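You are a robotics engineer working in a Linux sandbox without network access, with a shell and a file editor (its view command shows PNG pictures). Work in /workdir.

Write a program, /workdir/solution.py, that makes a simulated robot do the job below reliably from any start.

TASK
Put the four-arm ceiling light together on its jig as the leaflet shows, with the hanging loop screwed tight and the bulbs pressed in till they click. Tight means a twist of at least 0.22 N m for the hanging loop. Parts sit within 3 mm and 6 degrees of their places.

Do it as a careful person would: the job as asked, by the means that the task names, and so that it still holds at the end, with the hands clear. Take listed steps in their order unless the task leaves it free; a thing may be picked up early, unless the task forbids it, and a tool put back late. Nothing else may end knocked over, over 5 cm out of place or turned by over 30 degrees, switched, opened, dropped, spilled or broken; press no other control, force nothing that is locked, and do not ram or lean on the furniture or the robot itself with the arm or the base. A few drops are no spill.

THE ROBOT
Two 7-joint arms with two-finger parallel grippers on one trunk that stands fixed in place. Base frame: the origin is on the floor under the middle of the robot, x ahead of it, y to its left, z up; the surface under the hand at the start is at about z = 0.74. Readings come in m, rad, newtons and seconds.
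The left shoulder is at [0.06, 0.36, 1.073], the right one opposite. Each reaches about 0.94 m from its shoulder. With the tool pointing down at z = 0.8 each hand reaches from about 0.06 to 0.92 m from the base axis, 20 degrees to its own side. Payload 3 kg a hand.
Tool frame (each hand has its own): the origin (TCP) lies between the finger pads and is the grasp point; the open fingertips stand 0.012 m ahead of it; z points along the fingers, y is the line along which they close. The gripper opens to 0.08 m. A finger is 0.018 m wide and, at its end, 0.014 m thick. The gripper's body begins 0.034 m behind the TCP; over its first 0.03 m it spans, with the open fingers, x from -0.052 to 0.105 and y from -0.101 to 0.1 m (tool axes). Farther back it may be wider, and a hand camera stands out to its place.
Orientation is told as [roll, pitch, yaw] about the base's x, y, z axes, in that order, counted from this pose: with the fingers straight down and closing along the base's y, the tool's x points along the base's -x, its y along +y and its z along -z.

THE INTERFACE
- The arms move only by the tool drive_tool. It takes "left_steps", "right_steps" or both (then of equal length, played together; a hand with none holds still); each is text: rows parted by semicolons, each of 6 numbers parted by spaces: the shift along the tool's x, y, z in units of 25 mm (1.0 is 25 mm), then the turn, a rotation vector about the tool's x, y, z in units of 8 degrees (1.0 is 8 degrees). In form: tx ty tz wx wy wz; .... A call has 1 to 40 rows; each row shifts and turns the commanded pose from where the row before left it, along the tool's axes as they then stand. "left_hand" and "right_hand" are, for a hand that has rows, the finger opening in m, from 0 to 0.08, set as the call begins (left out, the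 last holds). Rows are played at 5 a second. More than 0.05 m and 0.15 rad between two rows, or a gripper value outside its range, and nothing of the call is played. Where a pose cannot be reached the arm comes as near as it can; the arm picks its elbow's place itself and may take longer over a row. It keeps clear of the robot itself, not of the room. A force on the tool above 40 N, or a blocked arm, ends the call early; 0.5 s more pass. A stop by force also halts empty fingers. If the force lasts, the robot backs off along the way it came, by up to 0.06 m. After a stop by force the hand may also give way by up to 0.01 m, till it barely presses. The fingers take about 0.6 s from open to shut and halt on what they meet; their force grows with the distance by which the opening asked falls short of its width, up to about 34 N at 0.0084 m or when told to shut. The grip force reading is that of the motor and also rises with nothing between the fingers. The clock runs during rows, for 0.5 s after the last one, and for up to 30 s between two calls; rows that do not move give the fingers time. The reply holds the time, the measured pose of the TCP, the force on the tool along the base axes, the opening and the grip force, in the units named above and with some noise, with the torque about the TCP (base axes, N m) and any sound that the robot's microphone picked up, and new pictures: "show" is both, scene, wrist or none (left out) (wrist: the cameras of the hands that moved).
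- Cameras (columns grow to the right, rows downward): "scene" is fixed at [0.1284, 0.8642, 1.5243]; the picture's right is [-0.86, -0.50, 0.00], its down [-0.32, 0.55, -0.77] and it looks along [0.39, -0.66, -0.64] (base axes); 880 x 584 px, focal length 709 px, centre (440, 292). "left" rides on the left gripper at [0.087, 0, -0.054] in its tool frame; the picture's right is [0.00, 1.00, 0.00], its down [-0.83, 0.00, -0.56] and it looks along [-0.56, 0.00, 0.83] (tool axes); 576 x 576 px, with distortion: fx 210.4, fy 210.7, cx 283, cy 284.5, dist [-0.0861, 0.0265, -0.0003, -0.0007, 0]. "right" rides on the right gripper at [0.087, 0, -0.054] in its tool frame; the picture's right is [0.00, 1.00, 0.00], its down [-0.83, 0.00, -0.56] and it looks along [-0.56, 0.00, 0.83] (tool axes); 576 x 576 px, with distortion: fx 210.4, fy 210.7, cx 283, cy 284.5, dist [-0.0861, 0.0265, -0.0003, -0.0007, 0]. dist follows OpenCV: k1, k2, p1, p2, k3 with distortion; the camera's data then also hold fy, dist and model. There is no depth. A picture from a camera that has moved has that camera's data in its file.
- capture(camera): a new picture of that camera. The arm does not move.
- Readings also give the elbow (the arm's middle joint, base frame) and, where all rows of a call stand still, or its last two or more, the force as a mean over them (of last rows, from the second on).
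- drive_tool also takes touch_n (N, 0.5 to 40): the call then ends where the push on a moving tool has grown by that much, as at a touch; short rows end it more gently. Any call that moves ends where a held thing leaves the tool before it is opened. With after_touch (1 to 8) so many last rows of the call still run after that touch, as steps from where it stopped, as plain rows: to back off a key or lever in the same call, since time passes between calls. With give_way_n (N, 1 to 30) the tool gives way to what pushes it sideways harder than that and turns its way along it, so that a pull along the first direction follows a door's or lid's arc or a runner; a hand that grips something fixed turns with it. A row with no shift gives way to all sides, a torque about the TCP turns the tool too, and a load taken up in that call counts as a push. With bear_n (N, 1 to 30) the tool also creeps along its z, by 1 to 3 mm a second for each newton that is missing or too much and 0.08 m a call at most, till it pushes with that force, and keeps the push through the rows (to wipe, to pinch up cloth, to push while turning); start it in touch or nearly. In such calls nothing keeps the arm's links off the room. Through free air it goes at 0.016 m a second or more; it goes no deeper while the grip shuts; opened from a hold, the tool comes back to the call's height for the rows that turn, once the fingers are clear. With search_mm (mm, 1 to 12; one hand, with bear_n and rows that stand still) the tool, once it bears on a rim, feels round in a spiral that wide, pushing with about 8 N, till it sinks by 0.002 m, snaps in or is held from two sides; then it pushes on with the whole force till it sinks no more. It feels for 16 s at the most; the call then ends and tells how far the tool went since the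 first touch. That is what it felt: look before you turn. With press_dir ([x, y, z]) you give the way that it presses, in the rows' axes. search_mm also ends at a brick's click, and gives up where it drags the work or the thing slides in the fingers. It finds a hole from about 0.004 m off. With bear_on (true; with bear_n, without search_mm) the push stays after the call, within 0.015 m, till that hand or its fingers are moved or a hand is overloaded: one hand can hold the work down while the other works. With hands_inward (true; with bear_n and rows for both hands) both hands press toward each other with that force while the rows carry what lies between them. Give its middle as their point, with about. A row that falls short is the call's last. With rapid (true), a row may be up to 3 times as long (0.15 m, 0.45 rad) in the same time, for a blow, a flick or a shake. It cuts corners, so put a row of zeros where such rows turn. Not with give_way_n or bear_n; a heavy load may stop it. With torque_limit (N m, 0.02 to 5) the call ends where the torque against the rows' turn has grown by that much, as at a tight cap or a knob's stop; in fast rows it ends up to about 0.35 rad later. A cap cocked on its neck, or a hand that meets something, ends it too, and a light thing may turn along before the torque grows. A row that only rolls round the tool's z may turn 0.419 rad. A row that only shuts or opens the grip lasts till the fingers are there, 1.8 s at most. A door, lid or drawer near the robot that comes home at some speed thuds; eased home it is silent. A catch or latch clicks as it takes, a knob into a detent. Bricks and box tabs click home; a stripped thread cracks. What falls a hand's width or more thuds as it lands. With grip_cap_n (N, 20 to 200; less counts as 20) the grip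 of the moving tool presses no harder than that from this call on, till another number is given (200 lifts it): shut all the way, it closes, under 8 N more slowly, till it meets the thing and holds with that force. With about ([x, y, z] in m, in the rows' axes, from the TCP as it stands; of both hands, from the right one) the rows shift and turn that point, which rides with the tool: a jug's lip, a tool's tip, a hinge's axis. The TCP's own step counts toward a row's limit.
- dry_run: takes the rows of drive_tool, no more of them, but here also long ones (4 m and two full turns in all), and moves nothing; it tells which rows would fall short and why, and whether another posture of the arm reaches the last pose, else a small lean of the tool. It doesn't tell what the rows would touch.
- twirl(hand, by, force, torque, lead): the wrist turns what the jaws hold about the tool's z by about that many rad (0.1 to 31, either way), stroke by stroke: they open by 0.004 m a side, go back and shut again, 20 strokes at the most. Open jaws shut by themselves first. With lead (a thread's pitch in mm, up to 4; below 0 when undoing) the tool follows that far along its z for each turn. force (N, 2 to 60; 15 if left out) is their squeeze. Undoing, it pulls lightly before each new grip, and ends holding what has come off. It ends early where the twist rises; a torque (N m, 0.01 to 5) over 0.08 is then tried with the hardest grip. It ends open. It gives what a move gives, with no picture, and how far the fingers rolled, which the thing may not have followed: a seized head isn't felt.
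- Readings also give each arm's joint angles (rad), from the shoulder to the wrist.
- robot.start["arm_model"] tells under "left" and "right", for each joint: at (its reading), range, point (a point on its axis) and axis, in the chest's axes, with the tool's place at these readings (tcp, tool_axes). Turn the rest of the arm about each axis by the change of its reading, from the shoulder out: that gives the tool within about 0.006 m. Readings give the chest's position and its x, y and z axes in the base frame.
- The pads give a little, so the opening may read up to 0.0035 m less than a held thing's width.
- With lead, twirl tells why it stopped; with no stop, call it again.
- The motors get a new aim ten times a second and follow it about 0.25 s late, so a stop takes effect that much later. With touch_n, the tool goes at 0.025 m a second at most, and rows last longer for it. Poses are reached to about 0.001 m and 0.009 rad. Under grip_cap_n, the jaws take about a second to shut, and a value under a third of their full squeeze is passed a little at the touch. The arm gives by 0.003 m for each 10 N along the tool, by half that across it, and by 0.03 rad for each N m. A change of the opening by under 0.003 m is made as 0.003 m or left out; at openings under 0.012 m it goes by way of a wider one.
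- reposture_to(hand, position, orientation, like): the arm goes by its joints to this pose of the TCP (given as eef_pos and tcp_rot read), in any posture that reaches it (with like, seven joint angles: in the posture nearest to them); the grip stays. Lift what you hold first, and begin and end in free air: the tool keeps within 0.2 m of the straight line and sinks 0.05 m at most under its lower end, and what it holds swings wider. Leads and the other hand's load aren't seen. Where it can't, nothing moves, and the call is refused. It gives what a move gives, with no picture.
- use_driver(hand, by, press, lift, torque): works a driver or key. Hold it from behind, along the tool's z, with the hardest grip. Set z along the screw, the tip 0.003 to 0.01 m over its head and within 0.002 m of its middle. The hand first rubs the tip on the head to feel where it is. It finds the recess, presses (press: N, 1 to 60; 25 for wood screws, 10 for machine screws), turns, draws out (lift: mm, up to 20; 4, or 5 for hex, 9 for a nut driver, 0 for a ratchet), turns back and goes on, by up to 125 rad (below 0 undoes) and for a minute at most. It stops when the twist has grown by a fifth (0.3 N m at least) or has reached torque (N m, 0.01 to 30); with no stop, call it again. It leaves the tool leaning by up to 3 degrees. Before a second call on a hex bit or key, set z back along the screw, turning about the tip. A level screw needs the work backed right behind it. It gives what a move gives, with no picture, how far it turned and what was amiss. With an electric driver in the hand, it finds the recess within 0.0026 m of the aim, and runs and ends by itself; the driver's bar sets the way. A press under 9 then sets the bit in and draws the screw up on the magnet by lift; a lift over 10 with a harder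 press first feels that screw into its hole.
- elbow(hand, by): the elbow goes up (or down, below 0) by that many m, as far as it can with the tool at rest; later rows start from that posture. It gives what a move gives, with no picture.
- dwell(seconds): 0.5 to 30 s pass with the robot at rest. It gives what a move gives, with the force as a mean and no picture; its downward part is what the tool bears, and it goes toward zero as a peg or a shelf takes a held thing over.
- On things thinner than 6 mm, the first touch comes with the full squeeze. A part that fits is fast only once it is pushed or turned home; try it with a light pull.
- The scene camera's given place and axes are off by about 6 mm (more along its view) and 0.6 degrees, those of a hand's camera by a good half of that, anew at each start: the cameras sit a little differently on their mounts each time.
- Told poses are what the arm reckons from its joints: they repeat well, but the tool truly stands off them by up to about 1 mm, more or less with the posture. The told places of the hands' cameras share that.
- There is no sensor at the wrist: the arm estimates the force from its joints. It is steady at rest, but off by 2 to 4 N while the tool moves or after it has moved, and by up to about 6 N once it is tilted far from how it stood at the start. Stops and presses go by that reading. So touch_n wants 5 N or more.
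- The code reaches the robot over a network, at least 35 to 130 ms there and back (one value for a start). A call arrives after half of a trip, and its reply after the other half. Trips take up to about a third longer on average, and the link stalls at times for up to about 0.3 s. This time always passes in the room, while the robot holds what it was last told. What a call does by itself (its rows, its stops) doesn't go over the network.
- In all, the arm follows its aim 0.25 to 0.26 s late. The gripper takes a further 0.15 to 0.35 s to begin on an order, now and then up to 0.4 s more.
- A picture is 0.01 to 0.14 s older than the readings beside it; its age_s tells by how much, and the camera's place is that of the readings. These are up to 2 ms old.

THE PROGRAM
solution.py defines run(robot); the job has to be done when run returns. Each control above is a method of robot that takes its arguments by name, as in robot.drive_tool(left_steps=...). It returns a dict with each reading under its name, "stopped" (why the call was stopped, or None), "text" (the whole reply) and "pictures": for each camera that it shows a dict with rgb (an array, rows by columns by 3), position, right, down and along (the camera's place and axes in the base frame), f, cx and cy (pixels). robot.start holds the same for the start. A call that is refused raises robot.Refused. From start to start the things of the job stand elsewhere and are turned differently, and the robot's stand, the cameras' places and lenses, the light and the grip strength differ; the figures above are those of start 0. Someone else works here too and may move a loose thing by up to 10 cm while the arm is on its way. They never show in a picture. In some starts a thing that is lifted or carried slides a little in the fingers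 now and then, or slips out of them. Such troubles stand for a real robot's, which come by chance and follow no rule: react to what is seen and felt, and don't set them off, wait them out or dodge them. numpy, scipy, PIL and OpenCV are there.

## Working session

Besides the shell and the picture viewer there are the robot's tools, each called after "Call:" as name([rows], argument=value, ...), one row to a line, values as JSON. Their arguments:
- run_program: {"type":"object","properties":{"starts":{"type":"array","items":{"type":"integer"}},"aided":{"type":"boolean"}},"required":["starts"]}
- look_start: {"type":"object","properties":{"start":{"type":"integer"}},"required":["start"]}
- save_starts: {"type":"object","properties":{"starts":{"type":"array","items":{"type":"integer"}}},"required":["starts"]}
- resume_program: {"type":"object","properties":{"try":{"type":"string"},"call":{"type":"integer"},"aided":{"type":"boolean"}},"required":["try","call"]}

Start 0 reads:
time: 0.0
left_eef_pos: [0.5803, 0.3104, 1.1275]
left_tcp_rot: [0.0, 0.0, 0.0]
left_wrist_force: [0.0, 0.0, 0.0]
left_torque: [0.0, 0.0, 0.0]
left_width: 0.0799
left_gripper_force: 0.0
left_joint angles: [0.037, -0.112, 0.056, 2.053, 0.007, 1.201, 0.091]
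left_elbow: [0.1061, 0.354, 1.396]
right_eef_pos: [0.6084, -0.1434, 1.085]
right_tcp_rot: [0.0, -0.002, 0.002]
right_wrist_force: [0.0, 0.0, 0.0]
right_torque: [0.0, 0.0, 0.0]
right_width: 0.0799
right_gripper_force: 0.1
right_joint angles: [0.288, 0.115, 0.093, 1.888, -0.012, 1.138, 0.384]
right_elbow: [0.1709, -0.3191, 1.3779]
chest position: [-0.0, 0.0001, 1.073]
chest axes: [[1.0, 0.0004, 0.0], [-0.0004, 1.0, 0.0], [0.0, 0.0, 1.0]]
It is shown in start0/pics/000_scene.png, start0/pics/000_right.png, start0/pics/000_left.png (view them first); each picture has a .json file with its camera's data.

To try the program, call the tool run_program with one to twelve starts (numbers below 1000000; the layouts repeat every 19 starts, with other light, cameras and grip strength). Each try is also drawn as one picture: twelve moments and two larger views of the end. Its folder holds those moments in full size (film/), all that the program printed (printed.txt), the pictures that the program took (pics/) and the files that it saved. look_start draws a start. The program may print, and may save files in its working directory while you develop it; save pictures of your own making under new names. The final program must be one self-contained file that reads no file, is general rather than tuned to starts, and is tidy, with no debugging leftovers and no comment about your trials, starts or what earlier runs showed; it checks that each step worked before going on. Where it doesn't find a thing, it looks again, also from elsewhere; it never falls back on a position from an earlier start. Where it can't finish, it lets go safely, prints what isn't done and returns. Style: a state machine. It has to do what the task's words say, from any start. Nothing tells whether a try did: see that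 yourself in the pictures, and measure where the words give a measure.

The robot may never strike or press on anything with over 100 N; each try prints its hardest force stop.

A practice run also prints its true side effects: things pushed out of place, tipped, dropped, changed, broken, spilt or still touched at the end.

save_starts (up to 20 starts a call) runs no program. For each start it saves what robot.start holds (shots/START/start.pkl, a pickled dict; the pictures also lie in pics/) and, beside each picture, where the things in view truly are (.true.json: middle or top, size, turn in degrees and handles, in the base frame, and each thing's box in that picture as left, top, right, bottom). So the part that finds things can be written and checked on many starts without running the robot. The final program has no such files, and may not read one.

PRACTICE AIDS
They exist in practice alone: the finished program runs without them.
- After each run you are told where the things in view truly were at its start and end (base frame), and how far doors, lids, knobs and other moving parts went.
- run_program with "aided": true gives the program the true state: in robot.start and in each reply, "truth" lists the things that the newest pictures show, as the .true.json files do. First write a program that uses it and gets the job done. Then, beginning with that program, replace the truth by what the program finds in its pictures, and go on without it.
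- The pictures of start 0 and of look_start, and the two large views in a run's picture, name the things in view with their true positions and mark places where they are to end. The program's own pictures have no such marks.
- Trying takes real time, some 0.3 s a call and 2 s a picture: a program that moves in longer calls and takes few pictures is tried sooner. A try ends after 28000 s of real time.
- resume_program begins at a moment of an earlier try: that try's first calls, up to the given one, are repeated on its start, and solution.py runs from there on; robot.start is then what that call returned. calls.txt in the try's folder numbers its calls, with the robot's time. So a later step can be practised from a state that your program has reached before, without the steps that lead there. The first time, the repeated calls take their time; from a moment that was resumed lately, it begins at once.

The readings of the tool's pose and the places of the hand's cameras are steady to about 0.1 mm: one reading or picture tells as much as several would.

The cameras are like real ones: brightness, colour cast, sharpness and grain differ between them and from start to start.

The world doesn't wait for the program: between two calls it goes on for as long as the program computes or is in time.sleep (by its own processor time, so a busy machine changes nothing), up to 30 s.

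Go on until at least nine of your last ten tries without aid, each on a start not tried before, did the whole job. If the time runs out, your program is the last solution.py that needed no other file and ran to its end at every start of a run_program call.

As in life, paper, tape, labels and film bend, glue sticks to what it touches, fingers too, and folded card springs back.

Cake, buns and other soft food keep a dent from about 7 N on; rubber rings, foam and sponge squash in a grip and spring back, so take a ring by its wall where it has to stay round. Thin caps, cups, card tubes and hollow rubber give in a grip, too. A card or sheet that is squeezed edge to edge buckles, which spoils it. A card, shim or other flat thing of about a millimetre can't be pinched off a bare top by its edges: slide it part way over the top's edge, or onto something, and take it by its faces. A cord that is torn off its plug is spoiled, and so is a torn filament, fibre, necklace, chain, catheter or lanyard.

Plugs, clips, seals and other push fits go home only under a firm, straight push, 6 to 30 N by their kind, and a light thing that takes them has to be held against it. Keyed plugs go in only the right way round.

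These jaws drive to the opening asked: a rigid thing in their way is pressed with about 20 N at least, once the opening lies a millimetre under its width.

```bash
cd /workdir && ls -laR . | head -50 && nproc && free -g && python3 -c "import sys, numpy, scipy, cv2, PIL; print(sys.version, numpy.__version__, scipy.__version__, cv2.__version__, PIL.__version__)"
```

```text
.:
total 16
drwxr-xr-x  4 agent agent 4096 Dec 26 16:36 .
drwxr-xr-x 22 root  root  4096 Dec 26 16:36 ..
drwxr-xr-x  2 agent agent 4096 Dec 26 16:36 pics
drwxr-xr-x  3 agent agent 4096 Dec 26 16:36 start0

./pics:
total 8
drwxr-xr-x 2 agent agent 4096 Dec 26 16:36 .
drwxr-xr-x 4 agent agent 4096 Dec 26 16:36 ..

./start0:
total 12
drwxr-xr-x 3 agent agent 4096 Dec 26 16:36 .
drwxr-xr-x 4 agent agent 4096 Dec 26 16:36 ..
drwxr-xr-x 2 agent agent 4096 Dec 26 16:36 pics

./start0/pics:
total 1576
drwxr-xr-x 2 agent agent   4096 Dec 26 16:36 .
drwxr-xr-x 3 agent agent   4096 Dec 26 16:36 ..
-rw-r--r-- 1 agent agent    274 Jan  1  1970 000_left.json
-rw-r--r-- 1 agent agent 416793 Jan  1  1970 000_left.png
-rw-r--r-- 1 agent agent    275 Jan  1  1970 000_right.json
-rw-r--r-- 1 agent agent 416541 Jan  1  1970 000_right.png
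-rw-r--r-- 1 agent agent    197 Jan  1  1970 000_scene.json
-rw-r--r-- 1 agent agent 754123 Jan  1  1970 000_scene.png
2
               total        used        free      shared  buff/cache   available
Mem:               3           0           3           0           0           3
Swap:              0           0           0
3.13.15 (main, Aug  5 2026, 12:25:43) [GCC 15.3.0] 2.3.5 1.16.1 4.12.0 12.3.0
```

View /workdir/start0/pics/000_scene.png

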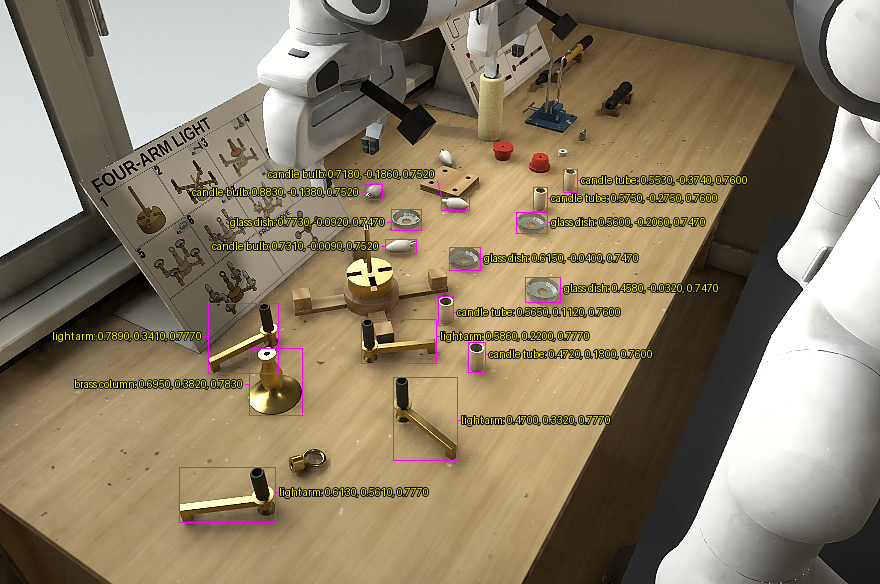

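View /workdir/start0/pics/000_right.png

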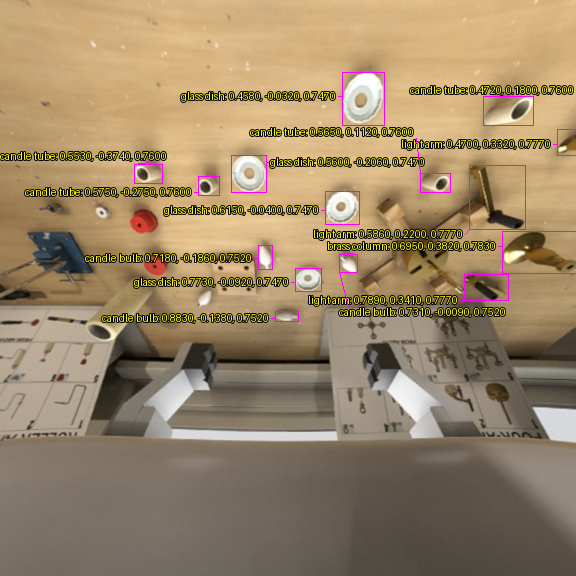

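View /workdir/start0/pics/000_left.png

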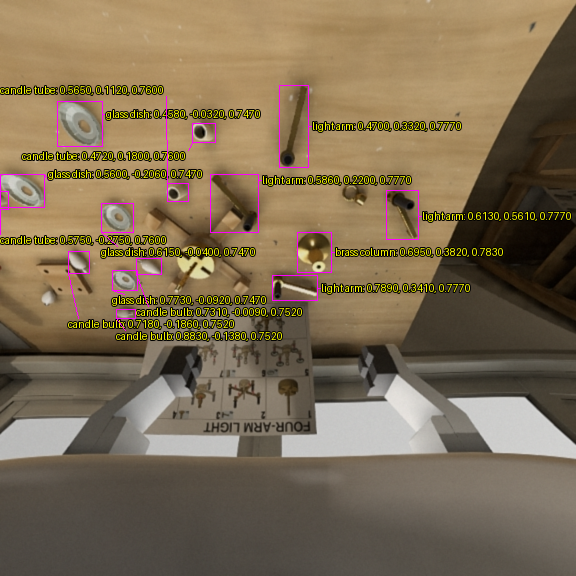

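Call:
save_starts(starts=[0,1,2,3,4,5,6,7,8,9,10,11,12,13,14,15,16,17,18])

```text
shots/0: start.pkl, pics/000_scene.true.json, pics/000_right.true.json, pics/000_left.true.json
shots/1: start.pkl, pics/000_scene.true.json, pics/000_right.true.json, pics/000_left.true.json
shots/2: start.pkl, pics/000_scene.true.json, pics/000_right.true.json, pics/000_left.true.json
shots/3: start.pkl, pics/000_scene.true.json, pics/000_right.true.json, pics/000_left.true.json
shots/4: start.pkl, pics/000_scene.true.json, pics/000_right.true.json, pics/000_left.true.json
shots/5: start.pkl, pics/000_scene.true.json, pics/000_right.true.json, pics/000_left.true.json
shots/6: start.pkl, pics/000_scene.true.json, pics/000_right.true.json, pics/000_left.true.json
shots/7: start.pkl, pics/000_scene.true.json, pics/000_right.true.json, pics/000_left.true.json
shots/8: start.pkl, pics/000_scene.true.json, pics/000_right.true.json, pics/000_left.true.json
shots/9: start.pkl, pics/000_scene.true.json, pics/000_right.true.json, pics/000_left.true.json
shots/10: start.pkl, pics/000_scene.true.json, pics/000_right.true.json, pics/000_left.true.json
shots/11: start.pkl, pics/000_scene.true.json, pics/000_right.true.json, pics/000_left.true.json
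shots/12: start.pkl, pics/000_scene.true.json, pics/000_right.true.json, pics/000_left.true.json
shots/13: start.pkl, pics/000_scene.true.json, pics/000_right.true.json, pics/000_left.true.json
shots/14: start.pkl, pics/000_scene.true.json, pics/000_right.true.json, pics/000_left.true.json
shots/15: start.pkl, pics/000_scene.true.json, pics/000_right.true.json, pics/000_left.true.json
shots/16: start.pkl, pics/000_scene.true.json, pics/000_right.true.json, pics/000_left.true.json
shots/17: start.pkl, pics/000_scene.true.json, pics/000_right.true.json, pics/000_left.true.json
shots/18: start.pkl, pics/000_scene.true.json, pics/000_right.true.json, pics/000_left.true.json
```

```bash
cd /workdir && cat start0/pics/*.json; ls -R shots | head -40
```

```text
{"position": [0.494, 0.3105, 1.1812], "right": [0.0007, 1.0, -0.001], "down": [0.8267, -0.0001, 0.5627], "along": [0.5627, -0.0012, -0.8267], "f": 210.4, "cx": 283.0, "cy": 284.5, "fy": 210.7, "dist": [-0.0861, 0.0265, -0.0003, -0.0007, 0], "model": "radial", "age_s": 0.04}{"position": [0.5214, -0.1427, 1.1392], "right": [-0.0005, 1.0, -0.0008], "down": [0.826, 0.0009, 0.5637], "along": [0.5637, -0.0004, -0.826], "f": 210.4, "cx": 283.0, "cy": 284.5, "fy": 210.7, "dist": [-0.0861, 0.0265, -0.0003, -0.0007, 0], "model": "radial", "age_s": 0.05}{"position": [0.1284, 0.8642, 1.5243], "right": [-0.864, -0.5034, 0.0], "down": [-0.3229, 0.5541, -0.7673], "along": [0.3863, -0.6629, -0.6413], "f": 709.0, "cx": 440.0, "cy": 292.0, "age_s": 0.08}shots:
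0
1
10
11
12
13
14
15
16
17
18
2
3
4
5
6
7
8
9

shots/0:
pics
start.pkl

shots/0/pics:
000_left.json
000_left.png
000_left.true.json
000_right.json
000_right.png
000_right.true.json
000_scene.json
000_scene.png
000_scene.true.json

shots/1:
pics
start.pkl
```

```bash
cd /workdir && cat shots/0/pics/000_scene.true.json; echo; python3 -c "
import pickle
s=pickle.load(open('shots/0/start.pkl','rb'))
for k,v in s.items():
    if k=='pictures':
        for c,p in v.items(): print(c,{a:(b if a!='rgb' else b.shape) for a,b in p.items()})
    else: print(k,':',v)
"
```

```text
{"time_s": 0.0, "things": [{"name": "light arm", "centre": [0.47, 0.332, 0.777], "size": [0.114, 0.026, 0.075], "yaw": -15.0, "tilt": 0, "foot_top_z": [0.74, 0.815], "box": [393, 377, 457, 460]}, {"name": "glass dish", "centre": [0.458, -0.032, 0.747], "size": [0.058, 0.058, 0.014], "yaw": 61.0, "tilt": 0, "foot_top_z": [0.74, 0.754], "box": [525, 277, 560, 302]}, {"name": "candle tube", "centre": [0.472, 0.18, 0.76], "size": [0.024, 0.024, 0.041], "yaw": -149.0, "tilt": 0, "foot_top_z": [0.74, 0.781], "box": [468, 342, 485, 372]}, {"name": "light arm", "centre": [0.613, 0.561, 0.777], "size": [0.114, 0.026, 0.075], "yaw": -141.0, "tilt": 0, "foot_top_z": [0.74, 0.815], "box": [179, 467, 275, 522]}, {"name": "glass dish", "centre": [0.56, -0.206, 0.747], "size": [0.058, 0.058, 0.014], "yaw": -89.0, "tilt": 0, "foot_top_z": [0.74, 0.754], "box": [516, 212, 547, 233]}, {"name": "candle tube", "centre": [0.575, -0.275, 0.76], "size": [0.024, 0.024, 0.041], "yaw": -53.0, "tilt": 0, "foot_top_z": [0.74, 0.781], "box": [533, 187, 547, 211]}, {"name": "light arm", "centre": [0.789, 0.341, 0.777], "size": [0.114, 0.026, 0.075], "yaw": -109.0, "tilt": 0, "foot_top_z": [0.74, 0.815], "box": [208, 303, 278, 373]},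 {"name": "glass dish", "centre": [0.615, -0.04, 0.747], "size": [0.058, 0.058, 0.014], "yaw": 99.0, "tilt": 0, "foot_top_z": [0.74, 0.754], "box": [449, 247, 480, 270]}, {"name": "candle tube", "centre": [0.565, 0.112, 0.76], "size": [0.024, 0.024, 0.041], "yaw": 23.0, "tilt": 0, "foot_top_z": [0.74, 0.781], "box": [438, 296, 453, 325]}, {"name": "light arm", "centre": [0.586, 0.22, 0.777], "size": [0.114, 0.026, 0.075], "yaw": 39.0, "tilt": 0, "foot_top_z": [0.74, 0.815], "box": [361, 319, 436, 363]}, {"name": "glass dish", "centre": [0.773, -0.092, 0.747], "size": [0.058, 0.058, 0.014], "yaw": -81.0, "tilt": 0, "foot_top_z": [0.74, 0.754], "box": [391, 209, 421, 230]}, {"name": "candle tube", "centre": [0.553, -0.374, 0.76], "size": [0.024, 0.024, 0.041], "yaw": 140.0, "tilt": 0, "foot_top_z": [0.74, 0.781], "box": [563, 169, 577, 192]}, {"name": "brass column", "centre": [0.695, 0.382, 0.783], "size": [0.076, 0.076, 0.085], "yaw": 11.0, "tilt": 0, "foot_top_z": [0.74, 0.825], "box": [249, 348, 302, 415]}, {"name": "candle bulb", "centre": [0.731, -0.009, 0.752], "size": [0.025, 0.025, 0.056], "yaw": 118.0, "tilt": 94, "foot_top_z": [0.735, 0.769], "box": [385, 239, 416, 253]}, {"name": "candle bulb", "centre": [0.718, -0.186, 0.752], "size": [0.025, 0.025, 0.056], "yaw": 100.0, "tilt": 89, "foot_top_z": [0.734, 0.77], "box": [441, 197, 469, 210]}, {"name": "candle bulb", "centre": [0.883, -0.138, 0.752], "size": [0.025, 0.025, 0.056], "yaw": -10.0, "tilt": 94, "foot_top_z": [0.735, 0.769], "box": [365, 184, 382, 199]}]}
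stopped : None
text : time: 0.0
left_eef_pos: [0.5803, 0.3104, 1.1275]
left_tcp_rot: [0.0, 0.0, 0.0]
left_wrist_force: [0.0, 0.0, 0.0]
left_torque: [0.0, 0.0, 0.0]
left_width: 0.0799
left_gripper_force: 0.0
left_joint angles: [0.037, -0.112, 0.056, 2.053, 0.007, 1.201, 0.091]
left_elbow: [0.1061, 0.354, 1.396]
right_eef_pos: [0.6084, -0.1434, 1.085]
right_tcp_rot: [0.0, -0.002, 0.002]
right_wrist_force: [0.0, 0.0, 0.0]
right_torque: [0.0, 0.0, 0.0]
right_width: 0.0799
right_gripper_force: 0.1
right_joint angles: [0.288, 0.115, 0.093, 1.888, -0.012, 1.138, 0.384]
right_elbow: [0.1709, -0.3191, 1.3779]
chest position: [-0.0, 0.0001, 1.073]
chest axes: [[1.0, 0.0004, 0.0], [-0.0004, 1.0, 0.0], [0.0, 0.0, 1.0]]
time : 0.0
left_eef_pos : [0.5803, 0.3104, 1.1275]
left_tcp_rot : [0.0, 0.0, 0.0]
left_wrist_force : [0.0, 0.0, 0.0]
left_torque : [0.0, 0.0, 0.0]
left_width : 0.0799
left_gripper_force : 0.0
left_joint angles : [0.037, -0.112, 0.056, 2.053, 0.007, 1.201, 0.091]
left_elbow : [0.1061, 0.354, 1.396]
right_eef_pos : [0.6084, -0.1434, 1.085]
right_tcp_rot : [0.0, -0.002, 0.002]
right_wrist_force : [0.0, 0.0, 0.0]
right_torque : [0.0, 0.0, 0.0]
right_width : 0.0799
right_gripper_force : 0.1
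right_joint angles : [0.288, 0.115, 0.093, 1.888, -0.012, 1.138, 0.384]
right_elbow : [0.1709, -0.3191, 1.3779]
chest position : [-0.0, 0.0001, 1.073]
chest axes : [[1.0, 0.0004, 0.0], [-0.0004, 1.0, 0.0], [0.0, 0.0, 1.0]]
scene {'position': array([0.1284, 0.8642, 1.5243]), 'right': array([-0.864 , -0.5034,  0.    ]), 'down': array([-0.3229,  0.5541, -0.7673]), 'along': array([ 0.3863, -0.6629, -0.6413]), 'f': 709.0, 'cx': 440.0, 'cy': 292.0, 'age_s': 0.08, 'rgb': (584, 880, 3)}
right {'position': array([ 0.5214, -0.1427,  1.1392]), 'right': array([-5.e-04,  1.e+00, -8.e-04]), 'down': array([0.826 , 0.0009, 0.5637]), 'along': array([ 5.637e-01, -4.000e-04, -8.260e-01]), 'f': 210.4, 'cx': 283.0, 'cy': 284.5, 'fy': 210.7, 'dist': array([-0.0861,  0.0265, -0.0003, -0.0007,  0.    ]), 'model': 'radial', 'age_s': 0.05, 'rgb': (576, 576, 3)}
left {'position': array([0.494 , 0.3105, 1.1812]), 'right': array([ 7.e-04,  1.e+00, -1.e-03]), 'down': array([ 8.267e-01, -1.000e-04,  5.627e-01]), 'along': array([ 0.5627, -0.0012, -0.8267]), 'f': 210.4, 'cx': 283.0, 'cy': 284.5, 'fy': 210.7, 'dist': array([-0.0861,  0.0265, -0.0003, -0.0007,  0.    ]), 'model': 'radial', 'age_s': 0.04, 'rgb': (576, 576, 3)}
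arm_model : {'left': {'at': [0.03735, -0.11153, 0.05568, 2.05181, 0.00646, 1.20096, 0.09041], 'range': [[-2.86234, 2.86234], [-1.72788, 1.72788], [-2.86234, 2.86234], [0.10472, 3.03687], [-2.86234, 2.86234], [-0.57596, 3.12414], [-3.64774, 2.07694]], 'point': [[0.06, 0.36, 0.0], [0.06, 0.36, 0.0], [0.0249, 0.3613, 0.314], [0.1065, 0.3537, 0.3232], [0.4927, 0.3181, 0.2614], [0.4927, 0.3181, 0.2614], [0.5804, 0.3102, 0.1544]], 'axis': [[0.0, 0.0, -1.0], [0.0374, 0.9993, 0.0], [0.1112, -0.0042, -0.9938], [0.0926, 0.9957, 0.0062], [-0.9287, 0.0841, 0.3613], [0.0903, 0.9959, 0.0002], [-0.0002, -0.0001, 1.0]], 'slides': [False, False, False, False, False, False, False], 'tcp': [0.5804, 0.3102, 0.0544], 'tool_axes': [[-1.0, 0.0, -0.0002], [0.0, 1.0, 0.0001], [0.0002, 0.0001, -1.0]]}, 'right': {'at': [0.28815, 0.11467, 0.09215, 1.8881, -0.01204, 1.1383, 0.38345], 'range': [[-2.86234, 2.86234], [-1.72788, 1.72788], [-2.86234, 2.86234], [0.10472, 3.03687], [-2.86234, 2.86234], [-0.57596, 3.12414], [-3.64774, 2.07694]], 'point': [[0.06, -0.36, 0.0], [0.06, -0.36, 0.0], [0.0946, -0.3497, 0.3139], [0.1707, -0.3193, 0.3045], [0.5264, -0.1764, 0.2189], [0.5264, -0.1764, 0.2189], [0.6081, -0.1434, 0.112]], 'axis': [[0.0, 0.0, 1.0], [-0.2841, 0.9588, 0.0], [0.1097, 0.0325, 0.9934], [-0.3705, 0.9288, 0.0105], [0.8421, 0.3407, -0.4182], [-0.3752, 0.927, -0.0004], [0.001, 0.0, -1.0]], 'slides': [False, False, False, False, False, False, False], 'tcp': [0.6082, -0.1434, 0.012], 'tool_axes': [[-1.0, -0.0012, -0.001], [-0.0012, 1.0, 0.0], [0.001, 0.0, -1.0]]}}
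```

View /workdir/shots/0/pics/000_scene.png

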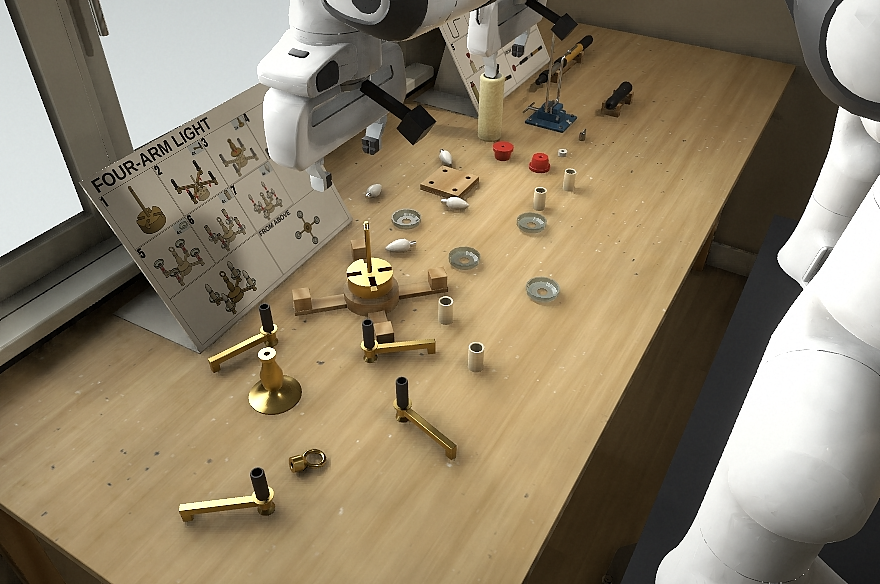

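```bash
cd /workdir && mkdir -p dev && python3 -c "
import json,glob
for s in range(19):
    T={}
    for c in ['scene','left','right']:
        for t in json.load(open(f'shots/{s}/pics/000_{c}.true.json'))['things']:
            T[(t['name'],tuple(t['centre']))]=t
    print('---',s)
    for k,t in sorted(T.items()):
        print('  ',t['name'],t['centre'],t['size'],t['yaw'],t['tilt'],t['foot_top_z'],{a:b for a,b in t.items() if a not in('name','centre','size','yaw','tilt','foot_top_z','box')})
" > dev/truth.txt; head -80 dev/truth.txt; python3 -c "
from PIL import Image
for g in range(5):
    im=Image.new('RGB',(1760,1168))
    for i in range(4):
        s=1+g*4+i
        if s>18: break
        im.paste(Image.open(f'/workdir/shots/{s}/pics/000_scene.png'),((i%2)*880,(i//2)*584))
    im.save(f'/workdir/dev/m{g}.png')
"
```

```text
--- 0
   brass column [0.695, 0.382, 0.783] [0.076, 0.076, 0.085] 11.0 0 [0.74, 0.825] {}
   candle bulb [0.718, -0.186, 0.752] [0.025, 0.025, 0.056] 100.0 89 [0.734, 0.77] {}
   candle bulb [0.731, -0.009, 0.752] [0.025, 0.025, 0.056] 118.0 94 [0.735, 0.769] {}
   candle bulb [0.883, -0.138, 0.752] [0.025, 0.025, 0.056] -10.0 94 [0.735, 0.769] {}
   candle tube [0.472, 0.18, 0.76] [0.024, 0.024, 0.041] -149.0 0 [0.74, 0.781] {}
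   candle tube [0.553, -0.374, 0.76] [0.024, 0.024, 0.041] 140.0 0 [0.74, 0.781] {}
   candle tube [0.565, 0.112, 0.76] [0.024, 0.024, 0.041] 23.0 0 [0.74, 0.781] {}
   candle tube [0.575, -0.275, 0.76] [0.024, 0.024, 0.041] -53.0 0 [0.74, 0.781] {}
   glass dish [0.458, -0.032, 0.747] [0.058, 0.058, 0.014] 61.0 0 [0.74, 0.754] {}
   glass dish [0.56, -0.206, 0.747] [0.058, 0.058, 0.014] -89.0 0 [0.74, 0.754] {}
   glass dish [0.615, -0.04, 0.747] [0.058, 0.058, 0.014] 99.0 0 [0.74, 0.754] {}
   glass dish [0.773, -0.092, 0.747] [0.058, 0.058, 0.014] -81.0 0 [0.74, 0.754] {}
   light arm [0.47, 0.332, 0.777] [0.114, 0.026, 0.075] -15.0 0 [0.74, 0.815] {}
   light arm [0.586, 0.22, 0.777] [0.114, 0.026, 0.075] 39.0 0 [0.74, 0.815] {}
   light arm [0.613, 0.561, 0.777] [0.114, 0.026, 0.075] -141.0 0 [0.74, 0.815] {}
   light arm [0.789, 0.341, 0.777] [0.114, 0.026, 0.075] -109.0 0 [0.74, 0.815] {}
--- 1
   brass column [0.892, 0.288, 0.783] [0.076, 0.076, 0.085] 174.0 0 [0.74, 0.825] {}
   candle bulb [0.567, -0.421, 0.752] [0.025, 0.025, 0.056] -165.0 94 [0.735, 0.769] {}
   candle bulb [0.57, -0.233, 0.752] [0.025, 0.025, 0.056] -58.0 94 [0.735, 0.769] {}
   candle bulb [0.665, -0.179, 0.752] [0.025, 0.025, 0.056] 72.0 94 [0.735, 0.769] {}
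   candle tube [0.525, -0.158, 0.76] [0.024, 0.024, 0.041] -66.0 0 [0.74, 0.781] {}
   candle tube [0.525, -0.041, 0.76] [0.024, 0.024, 0.041] -148.0 0 [0.74, 0.781] {}
   candle tube [0.634, -0.076, 0.76] [0.024, 0.024, 0.041] 45.0 0 [0.74, 0.781] {}
   candle tube [0.821, -0.46, 0.76] [0.024, 0.024, 0.041] 125.0 0 [0.74, 0.781] {}
   glass dish [0.48, -0.314, 0.747] [0.058, 0.058, 0.014] -100.0 0 [0.74, 0.754] {}
   glass dish [0.61, 0.012, 0.747] [0.058, 0.058, 0.014] -150.0 0 [0.74, 0.754] {}
   glass dish [0.694, -0.074, 0.747] [0.058, 0.058, 0.014] -88.0 0 [0.74, 0.754] {}
   glass dish [0.874, -0.3, 0.747] [0.058, 0.058, 0.014] 152.0 0 [0.74, 0.754] {}
   light arm [0.493, 0.126, 0.777] [0.114, 0.026, 0.075] 60.0 0 [0.74, 0.815] {}
   light arm [0.63, 0.135, 0.777] [0.114, 0.026, 0.075] 137.0 0 [0.74, 0.815] {}
   light arm [0.659, 0.405, 0.777] [0.114, 0.026, 0.075] -70.0 0 [0.74, 0.815] {}
   light arm [0.808, 0.076, 0.777] [0.114, 0.026, 0.075] 87.0 0 [0.74, 0.815] {}
--- 2
   brass column [0.747, 0.559, 0.783] [0.076, 0.076, 0.085] -154.0 0 [0.74, 0.825] {}
   candle bulb [0.563, 0.117, 0.752] [0.025, 0.025, 0.056] -134.0 94 [0.735, 0.769] {}
   candle bulb [0.762, -0.187, 0.753] [0.025, 0.025, 0.056] 60.0 76 [0.731, 0.775] {}
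   candle bulb [0.913, -0.165, 0.752] [0.025, 0.025, 0.056] 177.0 94 [0.735, 0.769] {}
   candle tube [0.65, -0.246, 0.76] [0.024, 0.024, 0.041] -179.0 0 [0.74, 0.781] {}
   candle tube [0.671, -0.303, 0.76] [0.024, 0.024, 0.041] 104.0 0 [0.74, 0.781] {}
   candle tube [0.687, 0.024, 0.76] [0.024, 0.024, 0.041] -44.0 0 [0.74, 0.781] {}
   candle tube [0.755, -0.339, 0.76] [0.024, 0.024, 0.041] -112.0 0 [0.74, 0.781] {}
   glass dish [0.482, -0.11, 0.747] [0.058, 0.058, 0.014] -171.0 0 [0.74, 0.754] {}
   glass dish [0.604, -0.316, 0.747] [0.058, 0.058, 0.014] 80.0 0 [0.74, 0.754] {}
   glass dish [0.797, 0.106, 0.747] [0.058, 0.058, 0.014] 92.0 0 [0.74, 0.754] {}
   glass dish [0.848, -0.395, 0.747] [0.058, 0.058, 0.014] 48.0 0 [0.74, 0.754] {}
   light arm [0.452, 0.267, 0.777] [0.114, 0.026, 0.075] 32.0 0 [0.74, 0.815] {}
   light arm [0.542, 0.585, 0.777] [0.114, 0.026, 0.075] -24.0 0 [0.74, 0.815] {}
   light arm [0.588, 0.348, 0.777] [0.114, 0.026, 0.075] 0.0 0 [0.74, 0.815] {}
   light arm [0.647, 0.257, 0.777] [0.114, 0.026, 0.075] -155.0 0 [0.74, 0.815] {}
--- 3
   brass column [0.874, 0.328, 0.783] [0.076, 0.076, 0.085] 153.0 0 [0.74, 0.825] {}
   candle bulb [0.603, -0.479, 0.752] [0.025, 0.025, 0.056] -33.0 94 [0.735, 0.769] {}
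   candle bulb [0.663, -0.344, 0.752] [0.025, 0.025, 0.056] 51.0 94 [0.735, 0.769] {}
   candle bulb [0.806, -0.434, 0.752] [0.025, 0.025, 0.056] -78.0 94 [0.735, 0.769] {}
   candle tube [0.579, -0.153, 0.76] [0.024, 0.024, 0.041] 140.0 0 [0.74, 0.781] {}
   candle tube [0.652, -0.595, 0.76] [0.024, 0.024, 0.041] 167.0 0 [0.74, 0.781] {}
   candle tube [0.693, -0.211, 0.76] [0.024, 0.024, 0.041] 98.0 0 [0.74, 0.781] {}
   candle tube [0.715, -0.133, 0.76] [0.024, 0.024, 0.041] -35.0 0 [0.74, 0.781] {}
   glass dish [0.524, -0.477, 0.747] [0.058, 0.058, 0.014] 60.0 0 [0.74, 0.754] {}
   glass dish [0.562, -0.365, 0.747] [0.058, 0.058, 0.014] -36.0 0 [0.74, 0.754] {}
   glass dish [0.622, -0.239, 0.747] [0.058, 0.058, 0.014] -93.0 0 [0.74, 0.754] {}
   glass dish [0.895, -0.507, 0.747] [0.058, 0.058, 0.014] -167.0 0 [0.74, 0.754] {}
   light arm [0.499, -0.058, 0.777] [0.114, 0.026, 0.075] 139.0 0 [0.74, 0.815] {}
   light arm [0.555, 0.066, 0.777] [0.114, 0.026, 0.075] -141.0 0 [0.74, 0.815] {}
   light arm [0.589, 0.251, 0.777] [0.114, 0.026, 0.075] -56.0 0 [0.74, 0.815] {}
   light arm [0.69, 0.037, 0.777] [0.114, 0.026, 0.075] 177.0 0 [0.74, 0.815] {}
--- 4
   brass column [0.402, 0.486, 0.783] [0.076, 0.076, 0.085] 96.0 0 [0.74, 0.825] {}
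   candle bulb [0.427, -0.138, 0.752] [0.025, 0.025, 0.056] 67.0 94 [0.735, 0.769] {}
   candle bulb [0.478, -0.213, 0.752] [0.025, 0.025, 0.056] -81.0 94 [0.735, 0.769] {}
   candle bulb [0.485, -0.08, 0.752] [0.025, 0.025, 0.056] 158.0 94 [0.735, 0.769] {}
   candle tube [0.548, -0.079, 0.76] [0.024, 0.024, 0.041] 21.0 0 [0.74, 0.781] {}
   candle tube [0.718, -0.025, 0.76] [0.024, 0.024, 0.041] 168.0 0 [0.74, 0.781] {}
   candle tube [0.817, -0.378, 0.76] [0.024, 0.024, 0.041] 77.0 0 [0.74, 0.781] {}
   candle tube [0.867, -0.208, 0.76] [0.024, 0.024, 0.041] -95.0 0 [0.74, 0.781] {}
   glass dish [0.482, 0.086, 0.747] [0.058, 0.058, 0.014] 58.0 0 [0.74, 0.754] {}
   glass dish [0.571, -0.189, 0.747] [0.058, 0.058, 0.014] -97.0 0 [0.74, 0.754] {}
   glass dish [0.65, 0.012, 0.747] [0.058, 0.058, 0.014] 80.0 0 [0.74, 0.754] {}
```

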